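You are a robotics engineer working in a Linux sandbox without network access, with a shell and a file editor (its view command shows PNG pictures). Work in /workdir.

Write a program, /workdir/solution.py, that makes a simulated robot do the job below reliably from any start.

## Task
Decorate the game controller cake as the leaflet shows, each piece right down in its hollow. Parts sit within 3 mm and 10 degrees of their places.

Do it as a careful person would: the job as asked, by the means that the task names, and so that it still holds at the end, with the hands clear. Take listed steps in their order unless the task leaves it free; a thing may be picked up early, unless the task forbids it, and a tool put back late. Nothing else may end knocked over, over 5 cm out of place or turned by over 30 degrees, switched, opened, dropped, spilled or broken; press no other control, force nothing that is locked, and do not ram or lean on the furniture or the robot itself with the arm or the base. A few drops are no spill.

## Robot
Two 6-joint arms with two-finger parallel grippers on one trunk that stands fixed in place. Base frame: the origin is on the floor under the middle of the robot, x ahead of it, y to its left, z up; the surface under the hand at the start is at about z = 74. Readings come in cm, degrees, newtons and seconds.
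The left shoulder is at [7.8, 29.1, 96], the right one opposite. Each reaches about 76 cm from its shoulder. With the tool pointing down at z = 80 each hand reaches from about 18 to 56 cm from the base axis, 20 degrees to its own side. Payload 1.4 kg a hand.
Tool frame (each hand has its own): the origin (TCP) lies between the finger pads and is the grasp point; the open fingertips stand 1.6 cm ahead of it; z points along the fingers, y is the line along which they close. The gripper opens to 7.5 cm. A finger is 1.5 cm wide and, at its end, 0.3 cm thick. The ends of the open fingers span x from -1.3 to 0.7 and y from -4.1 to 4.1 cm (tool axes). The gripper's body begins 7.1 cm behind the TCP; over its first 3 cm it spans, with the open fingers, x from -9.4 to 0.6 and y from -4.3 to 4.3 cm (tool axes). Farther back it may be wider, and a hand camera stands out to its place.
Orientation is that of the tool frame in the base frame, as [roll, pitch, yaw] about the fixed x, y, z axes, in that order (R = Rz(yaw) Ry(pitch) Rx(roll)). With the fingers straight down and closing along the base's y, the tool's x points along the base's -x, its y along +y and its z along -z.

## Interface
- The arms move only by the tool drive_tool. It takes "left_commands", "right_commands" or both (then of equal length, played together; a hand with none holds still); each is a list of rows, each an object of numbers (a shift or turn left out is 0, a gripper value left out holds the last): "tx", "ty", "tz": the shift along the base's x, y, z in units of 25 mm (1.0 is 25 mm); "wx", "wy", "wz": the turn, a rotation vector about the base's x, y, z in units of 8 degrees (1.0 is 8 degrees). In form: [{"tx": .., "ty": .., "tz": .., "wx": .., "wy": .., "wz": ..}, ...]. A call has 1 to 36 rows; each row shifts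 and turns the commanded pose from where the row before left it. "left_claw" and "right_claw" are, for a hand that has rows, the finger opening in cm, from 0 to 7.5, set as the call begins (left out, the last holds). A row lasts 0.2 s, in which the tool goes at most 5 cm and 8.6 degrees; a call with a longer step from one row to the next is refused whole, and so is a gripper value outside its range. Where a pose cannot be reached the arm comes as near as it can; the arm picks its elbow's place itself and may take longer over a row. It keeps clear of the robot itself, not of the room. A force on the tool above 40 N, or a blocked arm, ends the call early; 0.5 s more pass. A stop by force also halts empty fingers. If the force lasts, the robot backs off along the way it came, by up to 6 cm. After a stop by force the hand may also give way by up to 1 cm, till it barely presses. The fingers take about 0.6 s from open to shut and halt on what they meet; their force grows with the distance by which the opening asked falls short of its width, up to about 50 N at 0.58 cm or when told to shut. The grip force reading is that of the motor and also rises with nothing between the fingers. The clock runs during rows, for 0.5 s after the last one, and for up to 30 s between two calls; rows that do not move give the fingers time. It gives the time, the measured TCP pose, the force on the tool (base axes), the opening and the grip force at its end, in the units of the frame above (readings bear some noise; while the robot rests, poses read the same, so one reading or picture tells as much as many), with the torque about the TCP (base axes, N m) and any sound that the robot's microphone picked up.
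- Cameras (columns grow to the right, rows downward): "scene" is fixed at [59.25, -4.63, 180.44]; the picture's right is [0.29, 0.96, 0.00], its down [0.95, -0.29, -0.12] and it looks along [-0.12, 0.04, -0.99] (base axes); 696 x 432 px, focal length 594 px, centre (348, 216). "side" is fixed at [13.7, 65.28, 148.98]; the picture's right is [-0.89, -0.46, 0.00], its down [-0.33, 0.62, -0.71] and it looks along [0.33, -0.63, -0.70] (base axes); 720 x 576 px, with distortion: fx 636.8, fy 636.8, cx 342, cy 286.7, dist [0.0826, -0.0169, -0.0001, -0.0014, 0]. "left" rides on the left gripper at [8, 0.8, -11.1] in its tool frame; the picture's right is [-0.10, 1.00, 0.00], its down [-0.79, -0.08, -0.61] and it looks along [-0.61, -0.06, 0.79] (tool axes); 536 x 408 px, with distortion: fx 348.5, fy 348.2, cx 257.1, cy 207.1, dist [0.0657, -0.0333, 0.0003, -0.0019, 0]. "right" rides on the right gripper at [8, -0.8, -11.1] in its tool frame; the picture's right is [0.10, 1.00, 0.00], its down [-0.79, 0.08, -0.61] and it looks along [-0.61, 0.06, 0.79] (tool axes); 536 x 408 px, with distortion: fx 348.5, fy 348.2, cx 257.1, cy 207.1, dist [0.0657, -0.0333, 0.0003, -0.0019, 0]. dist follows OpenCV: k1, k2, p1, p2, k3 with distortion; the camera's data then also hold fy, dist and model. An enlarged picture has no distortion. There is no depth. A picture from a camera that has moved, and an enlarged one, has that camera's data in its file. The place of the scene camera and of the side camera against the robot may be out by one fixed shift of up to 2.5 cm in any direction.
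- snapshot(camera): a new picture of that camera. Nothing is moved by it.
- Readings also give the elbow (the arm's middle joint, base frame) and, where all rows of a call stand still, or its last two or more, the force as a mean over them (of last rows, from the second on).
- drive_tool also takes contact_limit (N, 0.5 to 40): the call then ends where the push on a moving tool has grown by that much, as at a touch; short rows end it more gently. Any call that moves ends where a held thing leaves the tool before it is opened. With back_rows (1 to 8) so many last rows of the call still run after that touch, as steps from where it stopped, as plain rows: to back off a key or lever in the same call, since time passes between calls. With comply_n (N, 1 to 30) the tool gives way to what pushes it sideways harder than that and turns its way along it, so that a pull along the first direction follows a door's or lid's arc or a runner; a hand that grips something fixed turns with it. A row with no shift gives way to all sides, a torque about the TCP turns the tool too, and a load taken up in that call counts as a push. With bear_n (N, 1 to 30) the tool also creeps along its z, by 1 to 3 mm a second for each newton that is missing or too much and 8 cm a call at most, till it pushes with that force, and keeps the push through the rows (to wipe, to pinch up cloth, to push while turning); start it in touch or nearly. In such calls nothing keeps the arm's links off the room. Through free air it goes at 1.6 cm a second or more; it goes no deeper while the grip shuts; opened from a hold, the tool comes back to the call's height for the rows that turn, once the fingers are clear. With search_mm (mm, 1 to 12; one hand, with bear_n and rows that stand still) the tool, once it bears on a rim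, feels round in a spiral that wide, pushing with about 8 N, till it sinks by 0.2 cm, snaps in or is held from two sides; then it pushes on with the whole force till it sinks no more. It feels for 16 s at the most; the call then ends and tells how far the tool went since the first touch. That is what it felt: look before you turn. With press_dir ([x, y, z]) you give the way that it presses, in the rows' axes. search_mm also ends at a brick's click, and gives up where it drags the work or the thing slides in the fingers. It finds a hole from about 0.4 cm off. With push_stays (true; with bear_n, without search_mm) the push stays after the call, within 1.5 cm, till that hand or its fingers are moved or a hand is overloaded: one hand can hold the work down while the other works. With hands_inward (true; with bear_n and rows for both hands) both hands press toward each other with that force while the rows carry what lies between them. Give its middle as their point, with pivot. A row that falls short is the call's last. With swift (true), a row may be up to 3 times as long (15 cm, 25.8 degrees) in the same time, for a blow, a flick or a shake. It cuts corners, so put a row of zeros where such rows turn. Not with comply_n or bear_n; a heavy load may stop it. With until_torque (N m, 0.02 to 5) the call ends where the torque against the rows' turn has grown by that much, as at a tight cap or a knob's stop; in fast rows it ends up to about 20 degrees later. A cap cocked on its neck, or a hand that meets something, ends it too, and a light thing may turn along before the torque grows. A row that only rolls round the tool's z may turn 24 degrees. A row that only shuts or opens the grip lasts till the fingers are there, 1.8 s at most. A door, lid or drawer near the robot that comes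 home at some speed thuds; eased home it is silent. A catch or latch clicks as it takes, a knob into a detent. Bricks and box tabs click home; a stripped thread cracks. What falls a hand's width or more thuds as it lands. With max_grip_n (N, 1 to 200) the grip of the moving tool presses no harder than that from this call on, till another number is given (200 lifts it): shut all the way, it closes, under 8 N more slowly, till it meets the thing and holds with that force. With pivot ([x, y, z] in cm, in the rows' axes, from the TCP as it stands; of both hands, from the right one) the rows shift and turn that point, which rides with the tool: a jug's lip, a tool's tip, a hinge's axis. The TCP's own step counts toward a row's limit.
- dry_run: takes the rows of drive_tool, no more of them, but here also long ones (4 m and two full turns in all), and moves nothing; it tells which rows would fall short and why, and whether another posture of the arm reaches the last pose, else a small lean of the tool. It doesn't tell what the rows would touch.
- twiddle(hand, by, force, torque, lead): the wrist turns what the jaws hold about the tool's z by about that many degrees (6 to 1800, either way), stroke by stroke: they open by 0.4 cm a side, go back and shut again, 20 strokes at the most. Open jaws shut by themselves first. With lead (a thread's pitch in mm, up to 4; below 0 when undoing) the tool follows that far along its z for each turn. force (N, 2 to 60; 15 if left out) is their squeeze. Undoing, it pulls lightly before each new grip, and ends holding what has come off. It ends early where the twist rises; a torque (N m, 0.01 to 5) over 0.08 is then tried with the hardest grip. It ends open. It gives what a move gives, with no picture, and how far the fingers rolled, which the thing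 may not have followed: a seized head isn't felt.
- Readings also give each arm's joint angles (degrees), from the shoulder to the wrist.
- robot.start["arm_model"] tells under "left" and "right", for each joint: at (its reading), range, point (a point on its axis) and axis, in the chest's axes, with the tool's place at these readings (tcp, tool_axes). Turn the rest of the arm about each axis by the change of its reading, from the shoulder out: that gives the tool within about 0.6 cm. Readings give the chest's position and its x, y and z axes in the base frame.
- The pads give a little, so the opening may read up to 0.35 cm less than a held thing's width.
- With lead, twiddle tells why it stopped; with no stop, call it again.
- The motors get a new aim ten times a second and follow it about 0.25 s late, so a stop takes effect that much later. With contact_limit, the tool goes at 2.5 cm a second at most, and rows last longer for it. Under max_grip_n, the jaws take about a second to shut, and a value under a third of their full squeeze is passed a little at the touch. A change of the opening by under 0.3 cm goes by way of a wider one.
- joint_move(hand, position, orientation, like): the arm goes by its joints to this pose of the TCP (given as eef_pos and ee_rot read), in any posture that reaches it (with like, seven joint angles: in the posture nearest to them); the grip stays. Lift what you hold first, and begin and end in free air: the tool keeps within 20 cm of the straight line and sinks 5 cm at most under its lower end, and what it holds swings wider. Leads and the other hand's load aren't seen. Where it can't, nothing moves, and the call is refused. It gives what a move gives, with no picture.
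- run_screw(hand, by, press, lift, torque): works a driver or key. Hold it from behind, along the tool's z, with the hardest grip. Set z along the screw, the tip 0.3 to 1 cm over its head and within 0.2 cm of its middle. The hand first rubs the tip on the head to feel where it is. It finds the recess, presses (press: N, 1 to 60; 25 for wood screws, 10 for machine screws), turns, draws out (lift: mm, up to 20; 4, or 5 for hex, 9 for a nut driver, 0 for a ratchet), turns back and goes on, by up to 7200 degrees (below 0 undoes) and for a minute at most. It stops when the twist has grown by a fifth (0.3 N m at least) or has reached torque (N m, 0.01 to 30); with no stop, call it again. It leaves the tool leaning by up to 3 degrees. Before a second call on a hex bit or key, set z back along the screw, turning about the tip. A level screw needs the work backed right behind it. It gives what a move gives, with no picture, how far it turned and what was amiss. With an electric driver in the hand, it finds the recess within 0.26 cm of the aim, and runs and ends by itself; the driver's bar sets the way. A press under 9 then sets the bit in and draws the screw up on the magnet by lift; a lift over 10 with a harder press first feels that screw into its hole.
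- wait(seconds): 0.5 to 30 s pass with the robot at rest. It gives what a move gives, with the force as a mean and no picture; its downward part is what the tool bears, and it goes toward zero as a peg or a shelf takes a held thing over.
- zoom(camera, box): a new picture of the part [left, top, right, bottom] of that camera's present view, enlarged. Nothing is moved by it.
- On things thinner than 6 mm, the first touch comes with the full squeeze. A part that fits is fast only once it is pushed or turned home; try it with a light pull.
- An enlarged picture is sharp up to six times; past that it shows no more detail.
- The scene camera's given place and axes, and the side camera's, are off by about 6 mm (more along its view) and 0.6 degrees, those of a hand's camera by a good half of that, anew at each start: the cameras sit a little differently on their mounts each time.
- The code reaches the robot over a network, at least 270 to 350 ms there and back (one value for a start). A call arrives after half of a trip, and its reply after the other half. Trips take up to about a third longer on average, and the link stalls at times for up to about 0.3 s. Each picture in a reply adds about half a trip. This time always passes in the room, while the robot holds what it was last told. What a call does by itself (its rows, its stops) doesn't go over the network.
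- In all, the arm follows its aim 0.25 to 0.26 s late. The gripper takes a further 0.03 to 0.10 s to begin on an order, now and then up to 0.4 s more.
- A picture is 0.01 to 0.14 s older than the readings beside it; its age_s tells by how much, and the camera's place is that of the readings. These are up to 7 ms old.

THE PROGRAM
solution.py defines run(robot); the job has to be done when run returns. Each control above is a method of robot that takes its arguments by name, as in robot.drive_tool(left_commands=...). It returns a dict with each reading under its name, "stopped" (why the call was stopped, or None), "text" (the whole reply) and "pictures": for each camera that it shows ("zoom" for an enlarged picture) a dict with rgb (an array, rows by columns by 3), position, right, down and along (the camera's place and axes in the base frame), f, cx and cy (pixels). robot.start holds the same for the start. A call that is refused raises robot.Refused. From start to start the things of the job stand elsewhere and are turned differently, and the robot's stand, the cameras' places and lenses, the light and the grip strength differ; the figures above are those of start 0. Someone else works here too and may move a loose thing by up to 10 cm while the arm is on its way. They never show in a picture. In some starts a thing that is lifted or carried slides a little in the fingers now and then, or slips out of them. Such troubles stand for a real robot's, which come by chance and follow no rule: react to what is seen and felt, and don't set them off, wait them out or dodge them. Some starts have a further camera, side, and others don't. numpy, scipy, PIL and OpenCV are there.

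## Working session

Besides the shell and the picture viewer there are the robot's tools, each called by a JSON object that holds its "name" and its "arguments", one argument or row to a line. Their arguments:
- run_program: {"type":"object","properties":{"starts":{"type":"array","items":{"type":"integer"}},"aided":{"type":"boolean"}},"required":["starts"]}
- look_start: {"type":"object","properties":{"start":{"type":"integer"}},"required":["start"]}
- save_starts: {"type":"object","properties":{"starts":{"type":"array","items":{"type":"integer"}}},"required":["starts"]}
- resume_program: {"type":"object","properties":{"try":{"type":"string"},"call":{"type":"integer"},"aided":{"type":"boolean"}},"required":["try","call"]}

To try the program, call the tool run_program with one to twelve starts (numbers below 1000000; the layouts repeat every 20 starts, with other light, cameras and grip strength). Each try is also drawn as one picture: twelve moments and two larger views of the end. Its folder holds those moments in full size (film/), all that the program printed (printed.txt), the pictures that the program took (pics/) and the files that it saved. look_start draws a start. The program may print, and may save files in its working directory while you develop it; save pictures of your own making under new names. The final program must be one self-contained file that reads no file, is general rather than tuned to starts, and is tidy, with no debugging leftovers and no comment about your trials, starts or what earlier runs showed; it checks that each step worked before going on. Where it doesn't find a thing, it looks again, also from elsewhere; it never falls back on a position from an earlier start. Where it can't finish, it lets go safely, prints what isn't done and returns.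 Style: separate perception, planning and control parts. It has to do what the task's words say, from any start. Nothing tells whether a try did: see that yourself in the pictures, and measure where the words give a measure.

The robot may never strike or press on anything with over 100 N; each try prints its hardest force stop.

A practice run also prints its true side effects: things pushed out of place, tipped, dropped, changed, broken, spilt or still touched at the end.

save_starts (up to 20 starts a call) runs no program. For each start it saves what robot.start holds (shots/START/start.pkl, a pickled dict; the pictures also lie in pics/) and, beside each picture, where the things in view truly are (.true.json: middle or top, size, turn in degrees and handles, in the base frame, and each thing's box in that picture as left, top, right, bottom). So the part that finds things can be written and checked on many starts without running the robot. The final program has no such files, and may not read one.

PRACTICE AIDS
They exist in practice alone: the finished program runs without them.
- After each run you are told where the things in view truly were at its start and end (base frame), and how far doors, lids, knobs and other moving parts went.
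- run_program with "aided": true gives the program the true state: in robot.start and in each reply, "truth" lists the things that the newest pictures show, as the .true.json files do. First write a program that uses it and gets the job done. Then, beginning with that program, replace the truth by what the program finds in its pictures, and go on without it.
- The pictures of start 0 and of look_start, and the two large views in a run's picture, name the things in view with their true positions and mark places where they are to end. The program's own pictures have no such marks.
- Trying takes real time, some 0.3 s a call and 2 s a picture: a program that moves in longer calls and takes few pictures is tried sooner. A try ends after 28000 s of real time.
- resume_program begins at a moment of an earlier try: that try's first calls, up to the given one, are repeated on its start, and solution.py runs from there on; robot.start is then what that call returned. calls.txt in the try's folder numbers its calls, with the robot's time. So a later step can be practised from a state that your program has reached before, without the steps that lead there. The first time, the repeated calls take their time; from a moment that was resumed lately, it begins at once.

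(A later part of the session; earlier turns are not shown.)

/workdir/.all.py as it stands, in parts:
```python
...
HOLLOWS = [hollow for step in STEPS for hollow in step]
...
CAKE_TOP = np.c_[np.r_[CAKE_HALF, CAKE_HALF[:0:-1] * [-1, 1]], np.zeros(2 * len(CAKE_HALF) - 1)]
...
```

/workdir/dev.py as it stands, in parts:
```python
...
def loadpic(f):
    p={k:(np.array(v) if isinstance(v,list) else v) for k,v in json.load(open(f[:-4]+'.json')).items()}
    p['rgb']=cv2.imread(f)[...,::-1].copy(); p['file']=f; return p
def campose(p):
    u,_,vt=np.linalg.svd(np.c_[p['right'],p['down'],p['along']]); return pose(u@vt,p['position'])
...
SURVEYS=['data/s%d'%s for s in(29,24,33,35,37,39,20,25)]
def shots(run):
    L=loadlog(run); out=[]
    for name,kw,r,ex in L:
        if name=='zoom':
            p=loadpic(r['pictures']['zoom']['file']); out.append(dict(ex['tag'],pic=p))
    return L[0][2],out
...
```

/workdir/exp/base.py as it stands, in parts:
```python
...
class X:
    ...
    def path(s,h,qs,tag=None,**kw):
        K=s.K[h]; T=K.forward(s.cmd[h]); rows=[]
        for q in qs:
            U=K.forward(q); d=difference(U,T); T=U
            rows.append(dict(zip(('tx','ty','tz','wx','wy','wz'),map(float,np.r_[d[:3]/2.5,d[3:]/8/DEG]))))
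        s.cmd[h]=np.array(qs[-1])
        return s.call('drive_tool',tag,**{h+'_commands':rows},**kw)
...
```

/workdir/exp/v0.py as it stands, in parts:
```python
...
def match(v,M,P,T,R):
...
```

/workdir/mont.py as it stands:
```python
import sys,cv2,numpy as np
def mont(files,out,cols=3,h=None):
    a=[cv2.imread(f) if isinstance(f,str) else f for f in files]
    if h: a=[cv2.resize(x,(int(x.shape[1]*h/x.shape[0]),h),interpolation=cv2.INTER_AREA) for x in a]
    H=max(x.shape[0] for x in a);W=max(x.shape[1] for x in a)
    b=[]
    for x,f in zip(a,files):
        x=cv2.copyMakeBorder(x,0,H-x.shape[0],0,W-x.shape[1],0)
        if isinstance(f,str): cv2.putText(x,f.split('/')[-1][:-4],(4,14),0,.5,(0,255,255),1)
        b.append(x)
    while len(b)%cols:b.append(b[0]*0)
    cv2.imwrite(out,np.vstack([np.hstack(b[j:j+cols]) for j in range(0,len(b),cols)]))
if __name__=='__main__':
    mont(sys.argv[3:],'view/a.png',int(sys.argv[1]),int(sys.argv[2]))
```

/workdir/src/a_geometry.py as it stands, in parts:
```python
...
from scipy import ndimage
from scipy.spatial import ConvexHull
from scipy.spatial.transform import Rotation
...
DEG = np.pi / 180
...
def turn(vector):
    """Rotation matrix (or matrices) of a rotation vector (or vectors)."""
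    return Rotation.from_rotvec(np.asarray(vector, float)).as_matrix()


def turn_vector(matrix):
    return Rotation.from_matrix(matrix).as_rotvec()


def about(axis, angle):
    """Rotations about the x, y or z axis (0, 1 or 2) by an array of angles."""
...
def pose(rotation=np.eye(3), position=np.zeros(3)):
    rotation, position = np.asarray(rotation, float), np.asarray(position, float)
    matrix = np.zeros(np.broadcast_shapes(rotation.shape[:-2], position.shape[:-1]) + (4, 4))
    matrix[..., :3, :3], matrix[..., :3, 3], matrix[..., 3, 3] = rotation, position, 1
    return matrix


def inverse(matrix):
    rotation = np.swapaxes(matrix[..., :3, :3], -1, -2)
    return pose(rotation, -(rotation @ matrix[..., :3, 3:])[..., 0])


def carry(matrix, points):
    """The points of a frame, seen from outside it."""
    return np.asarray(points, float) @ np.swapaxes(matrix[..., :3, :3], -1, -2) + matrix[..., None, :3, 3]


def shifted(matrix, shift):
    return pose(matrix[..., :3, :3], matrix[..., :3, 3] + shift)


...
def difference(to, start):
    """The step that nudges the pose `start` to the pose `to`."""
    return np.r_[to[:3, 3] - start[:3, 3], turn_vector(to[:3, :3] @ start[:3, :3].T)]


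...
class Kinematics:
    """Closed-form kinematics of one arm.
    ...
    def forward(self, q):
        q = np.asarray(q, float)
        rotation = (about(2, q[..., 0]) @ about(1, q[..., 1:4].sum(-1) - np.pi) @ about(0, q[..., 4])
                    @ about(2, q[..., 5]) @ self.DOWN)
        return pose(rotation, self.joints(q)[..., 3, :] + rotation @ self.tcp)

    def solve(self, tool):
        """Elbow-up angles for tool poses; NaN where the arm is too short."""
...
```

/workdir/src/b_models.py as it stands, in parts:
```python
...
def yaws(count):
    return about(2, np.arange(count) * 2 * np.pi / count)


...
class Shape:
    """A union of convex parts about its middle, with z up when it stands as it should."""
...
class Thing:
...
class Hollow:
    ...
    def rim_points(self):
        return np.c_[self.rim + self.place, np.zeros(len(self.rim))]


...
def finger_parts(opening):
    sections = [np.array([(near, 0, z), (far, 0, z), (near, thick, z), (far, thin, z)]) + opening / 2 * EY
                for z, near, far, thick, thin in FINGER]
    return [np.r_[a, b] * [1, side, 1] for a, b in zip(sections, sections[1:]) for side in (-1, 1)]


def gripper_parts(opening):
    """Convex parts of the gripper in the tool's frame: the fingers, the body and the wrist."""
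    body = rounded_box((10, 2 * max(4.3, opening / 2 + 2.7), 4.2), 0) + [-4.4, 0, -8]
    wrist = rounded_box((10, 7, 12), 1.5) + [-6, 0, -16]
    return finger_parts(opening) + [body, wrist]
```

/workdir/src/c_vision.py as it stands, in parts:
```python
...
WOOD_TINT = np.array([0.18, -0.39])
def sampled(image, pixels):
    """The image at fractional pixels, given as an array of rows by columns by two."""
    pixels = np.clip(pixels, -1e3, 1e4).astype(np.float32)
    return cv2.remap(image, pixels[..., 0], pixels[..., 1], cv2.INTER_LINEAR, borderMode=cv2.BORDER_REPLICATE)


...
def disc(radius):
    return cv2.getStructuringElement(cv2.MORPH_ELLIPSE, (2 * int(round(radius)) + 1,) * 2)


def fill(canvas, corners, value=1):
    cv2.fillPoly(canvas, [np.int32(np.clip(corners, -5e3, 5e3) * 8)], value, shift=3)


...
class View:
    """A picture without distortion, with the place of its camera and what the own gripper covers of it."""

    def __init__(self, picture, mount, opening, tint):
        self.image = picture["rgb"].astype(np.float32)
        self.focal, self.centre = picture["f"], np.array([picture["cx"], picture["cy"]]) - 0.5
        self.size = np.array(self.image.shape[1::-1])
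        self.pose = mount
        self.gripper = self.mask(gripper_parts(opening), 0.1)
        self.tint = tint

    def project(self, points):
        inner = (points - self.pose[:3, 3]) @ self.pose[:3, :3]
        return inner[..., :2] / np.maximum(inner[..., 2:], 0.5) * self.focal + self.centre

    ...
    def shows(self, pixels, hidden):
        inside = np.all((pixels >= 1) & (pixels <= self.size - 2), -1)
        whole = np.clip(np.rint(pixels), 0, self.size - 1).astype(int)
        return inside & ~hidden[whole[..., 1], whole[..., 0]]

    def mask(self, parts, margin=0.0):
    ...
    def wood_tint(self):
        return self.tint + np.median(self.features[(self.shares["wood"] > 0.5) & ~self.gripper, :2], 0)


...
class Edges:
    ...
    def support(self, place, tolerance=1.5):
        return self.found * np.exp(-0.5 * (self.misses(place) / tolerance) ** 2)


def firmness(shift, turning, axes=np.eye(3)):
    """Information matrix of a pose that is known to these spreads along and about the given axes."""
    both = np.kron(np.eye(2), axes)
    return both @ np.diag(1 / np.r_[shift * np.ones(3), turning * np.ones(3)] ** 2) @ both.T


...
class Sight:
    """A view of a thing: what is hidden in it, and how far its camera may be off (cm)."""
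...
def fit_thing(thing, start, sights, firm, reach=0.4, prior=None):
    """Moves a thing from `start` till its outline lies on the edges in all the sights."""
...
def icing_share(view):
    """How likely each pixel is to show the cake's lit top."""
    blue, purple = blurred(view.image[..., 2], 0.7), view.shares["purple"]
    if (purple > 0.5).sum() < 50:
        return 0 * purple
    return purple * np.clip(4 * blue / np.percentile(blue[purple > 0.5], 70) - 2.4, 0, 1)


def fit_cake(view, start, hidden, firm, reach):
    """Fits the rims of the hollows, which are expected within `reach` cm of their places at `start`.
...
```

View /workdir/view/a.png

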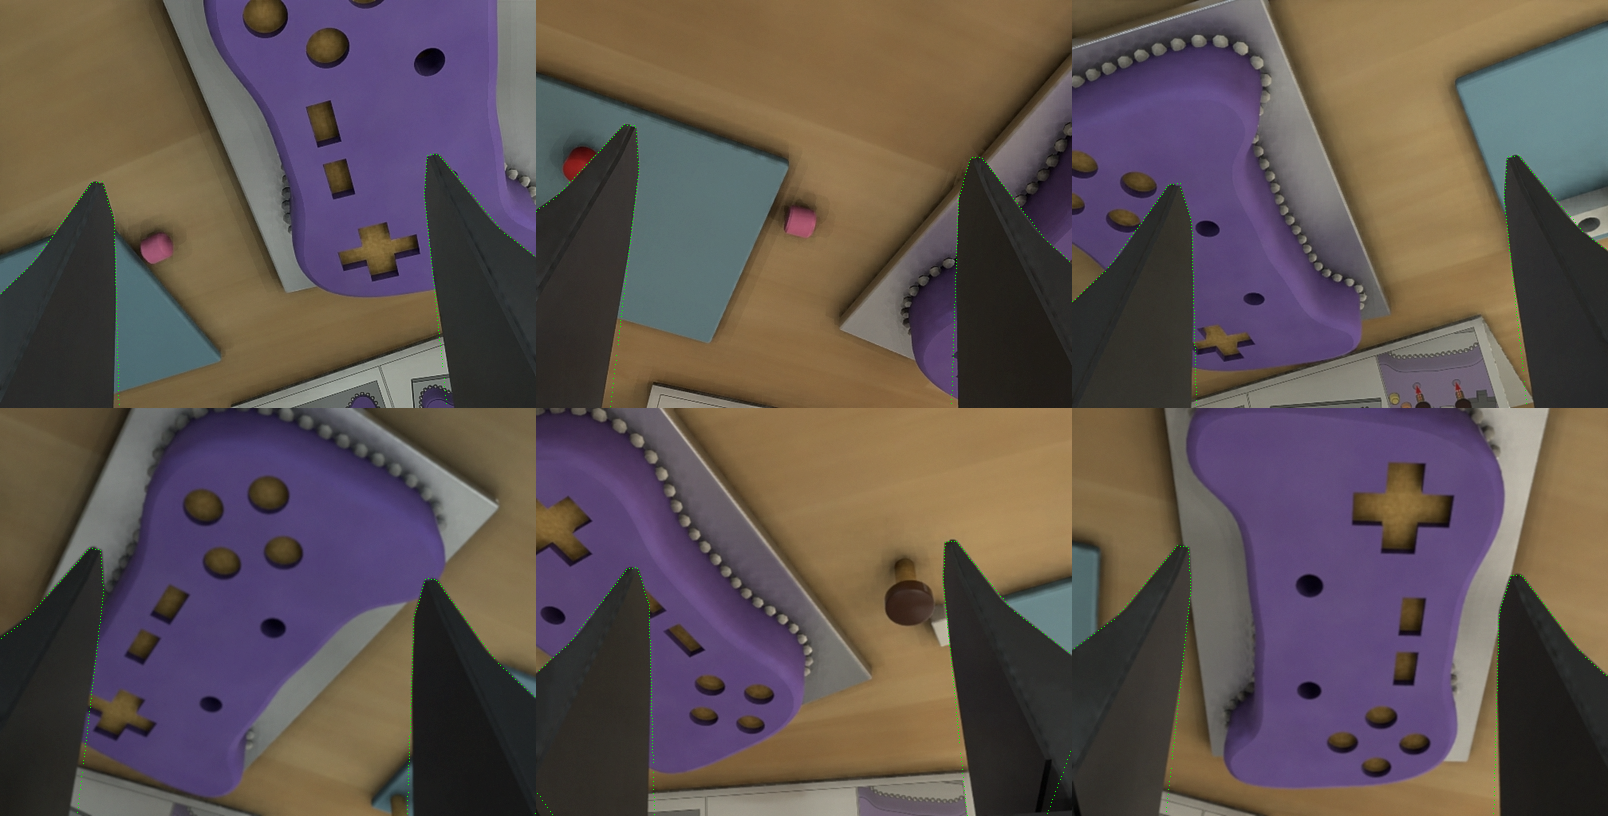

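```bash
cd /workdir && python - <<'E'
s=open('src/c_vision.py').read()
old=s[s.index('    def __init__(self, picture, mount, opening, tint):'):s.index('    def project(self, points):')]
new='''    def __init__(self, picture, body, posture, opening):
        self.image = picture["rgb"].astype(np.float32)
        self.focal, self.centre = picture["f"], np.array([picture["cx"], picture["cy"]]) - 0.5
        self.size = np.array(self.image.shape[1::-1])
        self.body, self.posture, self.opening = body, posture, opening
        self.update()

    def update(self):
        """Takes up what is now known of the arm and its camera."""
        self.tool = self.body.tool(self.posture)
        self.pose = self.tool @ self.body.mount
        self.gripper = self.mask([carry(self.tool, part) for part in gripper_parts(self.opening)[:-1]], 0.06)
        self.tint = self.body.tint
        self.__dict__.pop("features", None)
        self.__dict__.pop("shares", None)

'''
s=s.replace(old,new)
open('src/c_vision.py','w').write(s)
E
cat > src/d_calibration.py <<'E'

# =====================================================================================================================
# Perception, second part: where the cake is, and where the hands and their cameras truly are.
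# =====================================================================================================================


def camera_pose(picture):
    left, _, right = np.linalg.svd(np.c_[picture["right"], picture["down"], picture["along"]])
    return pose(left @ right, picture["position"])


def read_pose(readings, side):
    rotation = Rotation.from_euler("xyz", readings[side + "_ee_rot"], degrees=True)
    return pose(rotation.as_matrix(), readings[side + "_eef_pos"])


class Body:
    """What is known of one arm and its camera beyond their readings.

    A posture is the six angles as read, followed by the side (-1 to 1) to which each joint's slack is taken up.
    The errors are six joint offsets, the slack of swing and roll, the sag of the three pitch joints, a shift of the
    arm's base, and a shift and turn of the tool.
    """

    SPREAD = np.r_[[2.5 * DEG] * 6, [0.1 * DEG] * 2, [0.4 * DEG] * 3, [0.3] * 3, [0.1] * 3, [0.3 * DEG] * 3]
    USUAL = np.r_[[0] * 6, 0.17 * DEG, 0.13 * DEG, [0] * 12]

    def __init__(self, side, start):
        self.kinematics = Kinematics(start["arm_model"][side], np.array(start["chest position"]))
        self.given_mount = inverse(read_pose(start, side)) @ camera_pose(start["pictures"][side])
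        self.mount, self.tint, self.errors = self.given_mount, WOOD_TINT, self.USUAL

    @staticmethod
    def offsets(angles, errors):
        levers = np.sin(np.cumsum(angles[..., 1:4], -1))
        sag = errors[8:11] * (np.cumsum(levers[..., ::-1], -1)[..., ::-1] - [1.8, 1.4, 0.5])
        return errors[:6] + np.concatenate([0 * sag[..., :1], sag, 0 * sag[..., :2]], -1)

    def tool(self, posture, errors=None):
        """The tool's true pose at a posture, or at bare angles."""
        errors = self.errors if errors is None else errors
        angles = posture[..., :6] + self.offsets(posture[..., :6], errors)
        if posture.shape[-1] > 6:
            angles = angles - posture[..., 6:] * np.r_[errors[6], 0, 0, 0, 0, errors[7]]
        return shifted(self.kinematics.forward(angles), errors[11:14]) @ pose(turn(errors[17:]), errors[14:17])

    def angles(self, tool):
        """The readings at which the tool truly has this pose."""
        errors = self.errors
        angles = self.kinematics.solve(shifted(tool @ inverse(pose(turn(errors[17:]), errors[14:17])), -errors[11:14]))
        return angles - self.offsets(angles - errors[:6], errors)

    def fit_mount(self, view):
        """Finds the camera's place on the gripper from the outline of the open fingers. Returns the support."""
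        fingers = Thing("fingers", Shape(finger_parts(view.opening)[:4]), ("black brown white",) * 4)
        hidden = view.mask([carry(view.tool, part) for part in gripper_parts(view.opening)[4:-1]], 0.6)
        firm = firmness(0.5, 0.3 * DEG)
        starts = [shifted(view.tool, view.pose[:3, 1:3] @ way) for way in itertools.product((-0.5, 0, 0.5), repeat=2)]
        fit = max((fit_thing(fingers, start, [Sight(view, hidden)], firm, 0.4, view.tool) for start in starts),
                  key=lambda fit: fit.support)
        if fit.support > 0.5:
            self.mount = inverse(fit.place) @ view.pose
        return fit.support


def find_cake(view, level, hidden):
    """Searches a whole view for the cake, whose top is at about this level. Returns its fit and information."""
    cell, corner = 0.4, np.array([10, -70])
    plan = corner + cell * np.stack(np.meshgrid(np.arange(200), np.arange(350)), -1)
    pixels = view.project(np.dstack([plan, np.full(plan.shape[:2], level)]))
    icing = np.float32((sampled(icing_share(view), pixels) - 0.4) * view.shows(pixels, hidden))
    matches = []
    for rotation in yaws(60):
        top = np.zeros((101, 101), np.uint8)
        fill(top, (CAKE_TOP @ rotation.T)[:, :2] / cell + 50)
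        pattern = np.float32(1.5 * top - 0.5 * cv2.dilate(top, disc(4)))
        for hollow in HOLLOWS:
            fill(pattern, (hollow.rim_points() @ rotation.T)[:, :2] / cell + 50, -4)
        scores = cv2.filter2D(icing, -1, pattern, borderType=cv2.BORDER_CONSTANT)
        matches.append((scores.max(), pose(rotation, np.r_[plan.reshape(-1, 2)[scores.argmax()], level])))
    matches.sort(key=lambda match: -match[0])
    starts = [shifted(place, way * (place[:3, 3] - view.pose[:3, 3])) for _, place in matches[:4] for way in (-0.06, 0, 0.06)]
    return max((fit_cake(view, start, hidden, firmness(3, 4 * DEG), 2) for start in starts),
               key=lambda found: found[0].support ** 2 * found[0].seen)


def calibrate(bodies, sightings, cake):
    """Adjusts the errors of the arms, and the cake's level pose, to all sightings of the cake. Returns that pose.

    A sighting is a view, the cake's pose in its camera's frame, and the information matrix of that in outer axes.
    """
    floor = np.linalg.inv(firmness(0.07, 0.12 * DEG))
    groups = []
    for body in bodies:
        own = [sighting for sighting in sightings if sighting[0].body is body]
        spreads = [np.linalg.inv(information + firmness(5, 10 * DEG)) + floor for _, _, information in own]
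        groups.append((np.array([view.posture for view, _, _ in own]), np.array([seen for _, seen, _ in own]),
                       np.array([np.linalg.inv(np.linalg.cholesky(spread)) for spread in spreads])))

    def unpack(values):
        errors = Body.USUAL + values[4:].reshape(len(bodies), -1) * Body.SPREAD
        return pose(about(2, np.arctan2(cake[1, 0], cake[0, 0]) + values[3] * DEG), cake[:3, 3] + values[:3]), errors

    def residuals(values):
        place, errors = unpack(values)
        rows = [values[4:], values[:4] / 50]
        for body, own_errors, (postures, seen, whitening) in zip(bodies, errors, groups):
            if len(postures):
                places = body.tool(postures, own_errors) @ body.mount @ seen
                misses = np.c_[places[:, :3, 3] - place[:3, 3], turn_vector(places[:, :3, :3] @ place[:3, :3].T)]
                rows.append((whitening @ misses[..., None]).ravel())
        return np.concatenate(rows)

    values = least_squares(residuals, np.zeros(4 + len(bodies) * len(Body.SPREAD)), loss="soft_l1", f_scale=2).x
    place, errors = unpack(values)
    for body, own_errors in zip(bodies, errors):
        body.errors = own_errors
    return place
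E
sed -i 's/^from scipy.spatial import ConvexHull/from scipy.optimize import least_squares/' src/a_geometry.py
cat >> dev.py <<'E'
def load_views(run):
    st,S=shots(run); st['pictures']={h:loadpic(f'{run}/pics/000_{h}.png') for h in('left','right')} if os.path.exists(f'{run}/pics/000_left.json') else st['pictures']
    B={h:Body(h,st) for h in('left','right')}; V=[]
    for s in S:
        b=B[s['side']]; q=b.kinematics.solve(campose(s['pic'])@inverse(b.given_mount))
        v=View(s['pic'],b,np.r_[q,s['slack']],s['opening']); v.tag=s['tag']; v.side=s['side']; V.append(v)
    return st,B,V
E
cat > t11.py <<'E'
from dev import *
from multiprocessing import Pool
cv2.setNumThreads(1)
def one(run):
    o=[];t0=time.time()
    st,B,V=load_views(run)
    for h in B:
        v=[v for v in V if v.side==h and v.tag=='fingers'][0]; s=B[h].fit_mount(v); B[h].tint=v.wood_tint(); o.append('%.2f'%s)
    for v in V: v.update()
    t1=time.time()
    found=[(v,*find_cake(v,80,v.gripper)) for v in V if v.tag=='survey']
    t2=time.time()
    o.append('\n  '+' | '.join('%.2f %d %s %.0f'%(f.support,f.seen,np.round(f.place[:3,3]),np.degrees(np.arctan2(f.place[1,0],f.place[0,0]))) for v,f,H in found))
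    good=[(v,inverse(v.pose)@f.place,H) for v,f,H in found if f.support>.55 and f.seen>60]
    cake=max(found,key=lambda x:x[1].support**2*x[1].seen)[1].place
    for it in range(2):
        cake=calibrate(list(B.values()),good,cake)
        for v in V: v.update()
        found=[(v,*fit_cake(v,cake,v.gripper,firmness(1,1.5*DEG),2)) for v in V if v.tag in('survey','cake','fingers')]
        good=[(v,inverse(v.pose)@f.place,H) for v,f,H in found if f.support>.55 and f.seen>60]
    o.append('\n  '+' '.join('%.2f/%d'%(f.support,f.seen) for v,f,H in found))
    cake=calibrate(list(B.values()),good,cake)
    for v in V: v.update()
    E=np.array([difference(v.pose@s,cake)/[1,1,1,DEG,DEG,DEG] for v,s,H in good if v.tag=='cake'])
    tr=[t for t in st['truth'] if 'controller' in t['name']][0]
    o.append(f"\n  cake {cake[:3,3]} {np.degrees(np.arctan2(cake[1,0],cake[0,0])):.1f} true {tr['centre']} {tr['yaw']} rms {np.sqrt((E**2).mean(0))} times {t1-t0:.1f} {t2-t1:.1f} {time.time()-t2:.1f}")
    pickle.dump((cake,{h:(b.mount,b.tint,b.errors) for h,b in B.items()}),open(run+'/cal.pkl','wb'))
    return run+' '+' '.join(o)
with Pool(2) as p:
    for o in p.imap(one,SURVEYS): print(o)
E
OMP_NUM_THREADS=1 OPENBLAS_NUM_THREADS=1 python t11.py
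```

```text
data/s29 0.65 0.71 
  0.94 192 [42. 14. 80.] 176 | 0.90 100 [42. 13. 80.] 176 | 0.95 143 [40. 14. 80.] 176 | 0.97 260 [40. 14. 80.] 176 | 0.00 294 [ 28. -41.  82.] -84 | 0.06 176 [78.  3. 81.] 23 | 0.94 195 [42. 15. 81.] 172 | 0.95 139 [42. 15. 82.] 172 
  0.94/192 0.00/0 0.90/99 0.95/144 0.97/260 0.98/347 0.97/297 0.96/386 0.98/453 0.00/0 0.00/0 0.00/0 0.95/193 0.96/138 0.00/0 0.97/372 0.96/429 0.98/476 
  cake [40.05 12.89 80.12] 170.8 true [40.4, 13.5, 77.0] 172.0 rms [0.04 0.02 0.05 0.17 0.11 0.08] times 4.4 11.7 10.6
data/s24 0.67 0.67 
  0.00 105 [68.  3. 80.] 150 | 0.01 131 [75. -8. 80.] -24 | 0.95 257 [45. -8. 79.] 176 | 0.93 143 [46. -6. 78.] 177 | 0.88 180 [ 48. -10.  82.] 169 | 0.88 176 [48. -9. 81.] 169 | 0.92 213 [47. -8. 80.] 169 | 0.91 232 [46. -8. 80.] 169 
  0.00/0 0.00/0 0.00/0 0.95/256 0.93/142 0.96/212 0.96/258 0.95/373 0.98/452 0.88/178 0.00/0 0.89/176 0.92/214 0.91/232 0.95/412 0.94/304 0.93/430 0.94/488 
  cake [ 45.56 -11.11  79.99] 169.0 true [45.6, -9.5, 77.0] 172.0 rms [0.05 0.05 0.02 0.15 0.12 0.11] times 3.0 12.1 10.0
data/s33 0.69 0.74 
  0.07 43 [64. -0. 84.] -24 | 0.01 149 [66. -1. 82.] -36 | 0.95 219 [42. -6. 79.] 12 | 0.93 191 [42. -7. 79.] 11 | 0.83 61 [41. -7. 78.] 19 | 0.25 134 [ 43. -10.  78.] 168 | 0.93 198 [44. -6. 81.] 18 | 0.93 241 [43. -5. 81.] 19 
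  0.00/0 0.00/0 0.00/0 0.95/218 0.94/190 0.96/283 0.97/310 0.96/399 0.98/478 0.84/62 0.00/0 0.86/54 0.93/198 0.93/241 0.95/434 0.95/325 0.89/367 0.95/408 
  cake [41.03 -7.98 79.97] 12.8 true [42.0, -7.0, 77.0] 14.0 rms [0.08 0.07 0.04 0.17 0.14 0.16] times 1.6 12.7 9.7
data/s35 0.69 0.75 
  0.84 76 [53.  1. 80.] -87 | 0.86 80 [54.  0. 80.] -87 | 0.91 191 [53.  0. 80.] -87 | 0.90 182 [53.  0. 80.] -87 | 0.94 112 [54.  0. 81.] -91 | 0.95 114 [53.  1. 81.] -90 | 0.96 195 [52.  1. 80.] -90 | 0.94 177 [52.  0. 80.] -90 
  0.84/75 0.00/0 0.84/81 0.91/191 0.90/181 0.93/306 0.94/427 0.91/370 0.96/333 0.94/110 0.00/0 0.95/113 0.95/195 0.94/177 0.96/310 0.97/409 0.94/367 0.97/358 
  cake [51.55  0.33 79.81] -88.0 true [52.2, 0.2, 77.0] -88.0 rms [0.05 0.08 0.04 0.29 0.31 0.15] times 1.7 13.4 11.3
data/s37 0.66 0.72 
  0.34 88 [51.  7. 83.] 142 | 0.93 132 [53.  6. 82.] -89 | 0.96 224 [52.  5. 80.] -88 | 0.95 163 [51.  5. 80.] -88 | 0.14 190 [48. -7. 81.] -175 | 0.09 214 [51. -5. 78.] -150 | 0.90 204 [51.  6. 79.] -89 | 0.91 121 [51.  6. 79.] -88 
  0.90/65 0.00/0 0.93/131 0.96/224 0.95/163 0.98/285 0.98/432 0.95/356 0.98/372 0.83/40 0.00/0 0.85/45 0.90/204 0.90/121 0.94/212 0.95/410 0.93/389 0.94/286 
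  cake [51.01  8.18 79.89] -88.4 true [51.5, 6.5, 77.0] -90.0 rms [0.03 0.06 0.05 0.13 0.13 0.12] times 1.7 13.7 9.8
data/s39 0.68 0.73 
  0.93 109 [49. 11. 79.] -93 | 0.94 177 [50. 12. 79.] -92 | 0.96 241 [51. 13. 79.] -92 | 0.94 120 [51. 12. 79.] -92 | 0.08 151 [55.  1. 78.] -152 | 0.20 133 [72. -1. 82.] 98 | 0.92 177 [53. 12. 81.] -92 | 0.92 89 [52. 12. 80.] -91 
  0.93/109 0.85/31 0.94/177 0.96/241 0.94/119 0.97/200 0.98/445 0.96/354 0.98/343 0.00/0 0.00/0 0.00/0 0.92/176 0.92/87 0.96/156 0.97/395 0.95/384 0.97/334 
  cake [51.79 10.27 79.9 ] -91.5 true [51.5, 11.5, 77.0] -90.0 rms [0.03 0.07 0.05 0.15 0.18 0.16] times 1.5 12.9 8.5
data/s20 0.71 0.71 
  0.85 95 [53.  2. 79.] -86 | 0.87 88 [53.  1. 79.] -86 | 0.90 214 [51.  4. 78.] -85 | 0.88 166 [51.  5. 78.] -85 | 0.16 200 [53. -9. 81.] -133 | 0.13 249 [ 53. -10.  83.] -134 | 0.93 195 [52.  0. 79.] -89 | 0.92 171 [53.  0. 79.] -88 
  0.85/95 0.00/0 0.87/88 0.90/214 0.88/166 0.92/281 0.93/413 0.92/344 0.94/268 0.92/104 0.00/0 0.92/105 0.93/195 0.92/171 0.95/293 0.97/405 0.94/373 0.96/273 
  cake [53.09  1.53 79.59] -89.1 true [52.2, 2.0, 77.0] -88.0 rms [0.04 0.07 0.02 0.29 0.39 0.2 ] times 1.7 14.0 9.8
data/s25 0.61 0.79 
  0.89 85 [47.  4. 81.] -92 | 0.91 94 [47.  4. 81.] -92 | 0.98 255 [47.  4. 80.] -92 | 0.96 185 [46.  4. 80.] -92 | 0.11 255 [ 41. -11.  83.] -174 | 0.18 163 [70. -6. 82.] 94 | 0.93 232 [48.  5. 80.] -93 | 0.93 132 [48.  5. 80.] -92 
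  0.89/85 0.00/0 0.91/94 0.98/255 0.96/185 0.98/340 0.98/446 0.95/362 0.98/357 0.91/71 0.00/0 0.89/50 0.93/232 0.94/132 0.97/234 0.97/418 0.94/386 0.97/312 
  cake [46.8   5.24 79.79] -90.6 true [47.2, 5.2, 77.0] -90.0 rms [0.04 0.06 0.01 0.21 0.28 0.13] times 1.7 13.6 9.7
```

```bash
cd /workdir && ls -la . src exp data && wc -l src/* && cat src/a_geometry.py
```

```text
.:
total 160
drwxr-xr-x 10 agent agent  4096 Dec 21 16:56 .
drwxr-xr-x 22 root  root   4096 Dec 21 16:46 ..
-rw-r--r--  1 agent agent 34358 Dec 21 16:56 .all.py
drwxr-xr-x 11 agent agent  4096 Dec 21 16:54 data
-rw-r--r--  1 agent agent  2650 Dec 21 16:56 dev.py
drwxr-xr-x  2 agent agent  4096 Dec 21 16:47 exp
-rw-r--r--  1 agent agent   703 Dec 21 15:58 lay.py
-rw-r--r--  1 agent agent   726 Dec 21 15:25 mont.py
drwxr-xr-x  2 agent agent  4096 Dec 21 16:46 pics
-rw-r--r--  1 agent agent   991 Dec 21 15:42 plot.py
drwxr-xr-x 34 agent agent  4096 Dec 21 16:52 runs
drwxr-xr-x 22 agent agent  4096 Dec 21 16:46 shots
-rw-r--r--  1 agent agent 12018 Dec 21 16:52 solution.py
drwxr-xr-x  2 agent agent  4096 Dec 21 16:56 src
drwxr-xr-x  3 agent agent  4096 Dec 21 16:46 start0
-rw-r--r--  1 agent agent   826 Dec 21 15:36 t1.py
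-rw-r--r--  1 agent agent   969 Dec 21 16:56 t10.py
-rw-r--r--  1 agent agent  1774 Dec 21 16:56 t11.py
-rw-r--r--  1 agent agent  1759 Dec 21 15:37 t2.py
-rw-r--r--  1 agent agent  1196 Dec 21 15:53 t3.py
-rw-r--r--  1 agent agent  1299 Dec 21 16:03 t4.py
-rw-r--r--  1 agent agent   389 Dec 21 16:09 t5.py
-rw-r--r--  1 agent agent   572 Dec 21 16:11 t6.py
-rw-r--r--  1 agent agent   899 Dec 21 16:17 t7.py
-rw-r--r--  1 agent agent  1042 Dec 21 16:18 t8.py
-rw-r--r--  1 agent agent  3039 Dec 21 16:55 t9.py
-rw-r--r--  1 agent agent  5799 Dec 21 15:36 v0.py
drwxr-xr-x  2 agent agent  4096 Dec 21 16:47 view

data:
total 44
drwxr-xr-x 11 agent agent 4096 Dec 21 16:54 .
drwxr-xr-x 10 agent agent 4096 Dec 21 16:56 ..
drwxr-xr-x  4 agent agent 4096 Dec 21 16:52 close6
drwxr-xr-x  3 agent agent 4096 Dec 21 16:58 s20
drwxr-xr-x  3 agent agent 4096 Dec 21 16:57 s24
drwxr-xr-x  3 agent agent 4096 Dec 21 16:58 s25
drwxr-xr-x  3 agent agent 4096 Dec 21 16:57 s29
drwxr-xr-x  3 agent agent 4096 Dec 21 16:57 s33
drwxr-xr-x  3 agent agent 4096 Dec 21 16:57 s35
drwxr-xr-x  3 agent agent 4096 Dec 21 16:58 s37
drwxr-xr-x  3 agent agent 4096 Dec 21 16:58 s39

exp:
total 52
drwxr-xr-x  2 agent agent 4096 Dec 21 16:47 .
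drwxr-xr-x 10 agent agent 4096 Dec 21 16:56 ..
-rw-r--r--  1 agent agent 2607 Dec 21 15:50 base.py
-rw-r--r--  1 agent agent 1318 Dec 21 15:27 e2.py
-rw-r--r--  1 agent agent  394 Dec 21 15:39 e3.py
-rw-r--r--  1 agent agent 2047 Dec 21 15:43 e4.py
-rw-r--r--  1 agent agent 2190 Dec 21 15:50 e5.py
-rw-r--r--  1 agent agent  966 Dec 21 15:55 e6.py
-rw-r--r--  1 agent agent 1829 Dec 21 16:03 e7.py
-rw-r--r--  1 agent agent 2509 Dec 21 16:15 e8.py
-rw-r--r--  1 agent agent 3133 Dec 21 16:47 e9.py
-rw-r--r--  1 agent agent 5795 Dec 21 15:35 v0.py

src:
total 48
drwxr-xr-x  2 agent agent  4096 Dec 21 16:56 .
drwxr-xr-x 10 agent agent  4096 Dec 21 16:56 ..
-rw-r--r--  1 agent agent  6282 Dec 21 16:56 a_geometry.py
-rw-r--r--  1 agent agent  5271 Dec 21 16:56 b_models.py
-rw-r--r--  1 agent agent 16288 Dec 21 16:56 c_vision.py
-rw-r--r--  1 agent agent  6517 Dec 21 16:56 d_calibration.py
  145 src/a_geometry.py
  118 src/b_models.py
  335 src/c_vision.py
  118 src/d_calibration.py
  716 total
import itertools
from dataclasses import dataclass, field, replace
from functools import cached_property

import cv2
import numpy as np
from scipy import ndimage
from scipy.optimize import least_squares
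from scipy.spatial.transform import Rotation

# =====================================================================================================================
# Geometry. Lengths are in cm, angles in radians, poses are 4 x 4 matrices.
# =====================================================================================================================

DEG = np.pi / 180
EX, EY, EZ = np.eye(3)


def unit(v):
    v = np.asarray(v, float)
    return v / np.maximum(np.linalg.norm(v, axis=-1, keepdims=True), 1e-12)


def turn(vector):
    """Rotation matrix (or matrices) of a rotation vector (or vectors)."""
    return Rotation.from_rotvec(np.asarray(vector, float)).as_matrix()


def turn_vector(matrix):
    return Rotation.from_matrix(matrix).as_rotvec()


def about(axis, angle):
    """Rotations about the x, y or z axis (0, 1 or 2) by an array of angles."""
    c, s = np.cos(angle), np.sin(angle)
    i, j = (axis + 1) % 3, (axis + 2) % 3
    matrix = np.zeros(np.shape(angle) + (3, 3))
    matrix[..., axis, axis] = 1
    matrix[..., i, i], matrix[..., i, j], matrix[..., j, i], matrix[..., j, j] = c, -s, s, c
    return matrix


def pose(rotation=np.eye(3), position=np.zeros(3)):
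    rotation, position = np.asarray(rotation, float), np.asarray(position, float)
    matrix = np.zeros(np.broadcast_shapes(rotation.shape[:-2], position.shape[:-1]) + (4, 4))
    matrix[..., :3, :3], matrix[..., :3, 3], matrix[..., 3, 3] = rotation, position, 1
    return matrix


def inverse(matrix):
    rotation = np.swapaxes(matrix[..., :3, :3], -1, -2)
    return pose(rotation, -(rotation @ matrix[..., :3, 3:])[..., 0])


def carry(matrix, points):
    """The points of a frame, seen from outside it."""
    return np.asarray(points, float) @ np.swapaxes(matrix[..., :3, :3], -1, -2) + matrix[..., None, :3, 3]


def shifted(matrix, shift):
    return pose(matrix[..., :3, :3], matrix[..., :3, 3] + shift)


def nudged(matrix, step):
    """The pose shifted by step[:3] and turned about its own origin by step[3:], both in outer axes."""
    return pose(turn(step[3:]) @ matrix[:3, :3], matrix[:3, 3] + step[:3])


def difference(to, start):
    """The step that nudges the pose `start` to the pose `to`."""
    return np.r_[to[:3, 3] - start[:3, 3], turn_vector(to[:3, :3] @ start[:3, :3].T)]


def angle_between(a, b):
    return np.arccos(np.clip(np.sum(unit(a) * unit(b), -1), -1, 1))


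def wrapped(angle):
    return (angle + np.pi) % (2 * np.pi) - np.pi


class Kinematics:
    """Closed-form kinematics of one arm.

    Its six angles are the swing, three pitches, the side lean and the roll; all are signed alike for both arms.
    """

    DOWN = np.diag([-1.0, 1.0, -1.0])
    MOVING = [0, 1, 3, 4, 5, 6]

    def __init__(self, model, chest):
        points, axes = np.array(model["point"])[self.MOVING], np.array(model["axis"])[self.MOVING]
        tool = np.array(model["tool_axes"]).T
        out = np.cross(axes[1], EZ)
        along = np.linalg.lstsq(np.c_[axes[4], -axes[5]], points[5] - points[4], rcond=None)[0][0]
        wrist = points[4] + along * axes[4]
        links = [points[2] - points[1], points[3] - points[2], wrist - points[3]]
        self.base = np.r_[points[0, :2], points[1, 2]] + chest
        self.offset = (points[1] - points[0]) @ out
        self.lengths = np.linalg.norm(links, axis=1)
        self.tcp = tool.T @ (model["tcp"] - wrist)
        self.sign = np.sign([axes[0, 2], 1, 1, 1, axes[4] @ np.cross(links[2], axes[1]), -axes[5] @ tool[:, 2]])
        self.zero = np.array([0, 0, 0, 0, 90, 0])
        at = self.from_readings(model["at"])
        self.crank = at[1] + at[2] - np.arctan2(links[1] @ out, links[1][2])
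        ends = [self.from_readings(end) for end in np.array(model["range"]).T]
        self.low, self.high = np.min(ends, 0), np.max(ends, 0)

    def from_readings(self, degrees):
        return self.sign * (np.array(degrees)[self.MOVING] - self.zero) * DEG

    def joints(self, q):
        """Places of the shoulder, the elbow, the wrist's pitch joint and the wrist's centre: (..., 4, 3)."""
        out = np.stack([np.cos(q[..., 0]), np.sin(q[..., 0]), 0 * q[..., 0]], -1)
        pitches = np.cumsum(q[..., 1:4], -1) - [0, self.crank, 0]
        links = self.lengths[:, None] * (np.sin(pitches)[..., None] * out[..., None, :] + np.cos(pitches)[..., None] * EZ)
        shoulder = (self.base + self.offset * out)[..., None, :]
        return np.concatenate([shoulder, shoulder + np.cumsum(links, -2)], -2)

    def forward(self, q):
        q = np.asarray(q, float)
        rotation = (about(2, q[..., 0]) @ about(1, q[..., 1:4].sum(-1) - np.pi) @ about(0, q[..., 4])
                    @ about(2, q[..., 5]) @ self.DOWN)
        return pose(rotation, self.joints(q)[..., 3, :] + rotation @ self.tcp)

    def solve(self, tool):
        """Elbow-up angles for tool poses; NaN where the arm is too short."""
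        wrist = tool[..., :3, 3] - tool[..., :3, :3] @ self.tcp - self.base
        swing = np.arctan2(wrist[..., 1], wrist[..., 0])
        m = about(2, -swing) @ tool[..., :3, :3] @ self.DOWN
        pitch = np.arctan2(m[..., 0, 2], m[..., 2, 2]) + np.pi
        lean, roll = -np.arcsin(np.clip(m[..., 1, 2], -1, 1)), np.arctan2(m[..., 1, 0], m[..., 1, 1])
        a, b, c = self.lengths
        out = np.hypot(wrist[..., 0], wrist[..., 1]) - self.offset - c * np.sin(pitch)
        up = wrist[..., 2] - c * np.cos(pitch)
        cosine = (out ** 2 + up ** 2 - a * a - b * b) / (2 * a * b)
        bend = np.arccos(np.where(np.abs(cosine) <= 1, cosine, np.nan))
        shoulder = np.arctan2(out, up) - np.arctan2(b * np.sin(bend), a + b * np.cos(bend))
        elbow = bend + self.crank
        return np.stack([swing, shoulder, elbow, pitch - shoulder - elbow, lean, roll], -1)

    def room(self, q):
        """How far each angle is from the nearer end of its range; the elbow's range ends where it is straight."""
        low = np.maximum(self.low, np.where(np.arange(6) == 2, self.crank + 18 * DEG, -np.inf))
        return np.nan_to_num(np.minimum(q - low, self.high - q), nan=-1.0)
```

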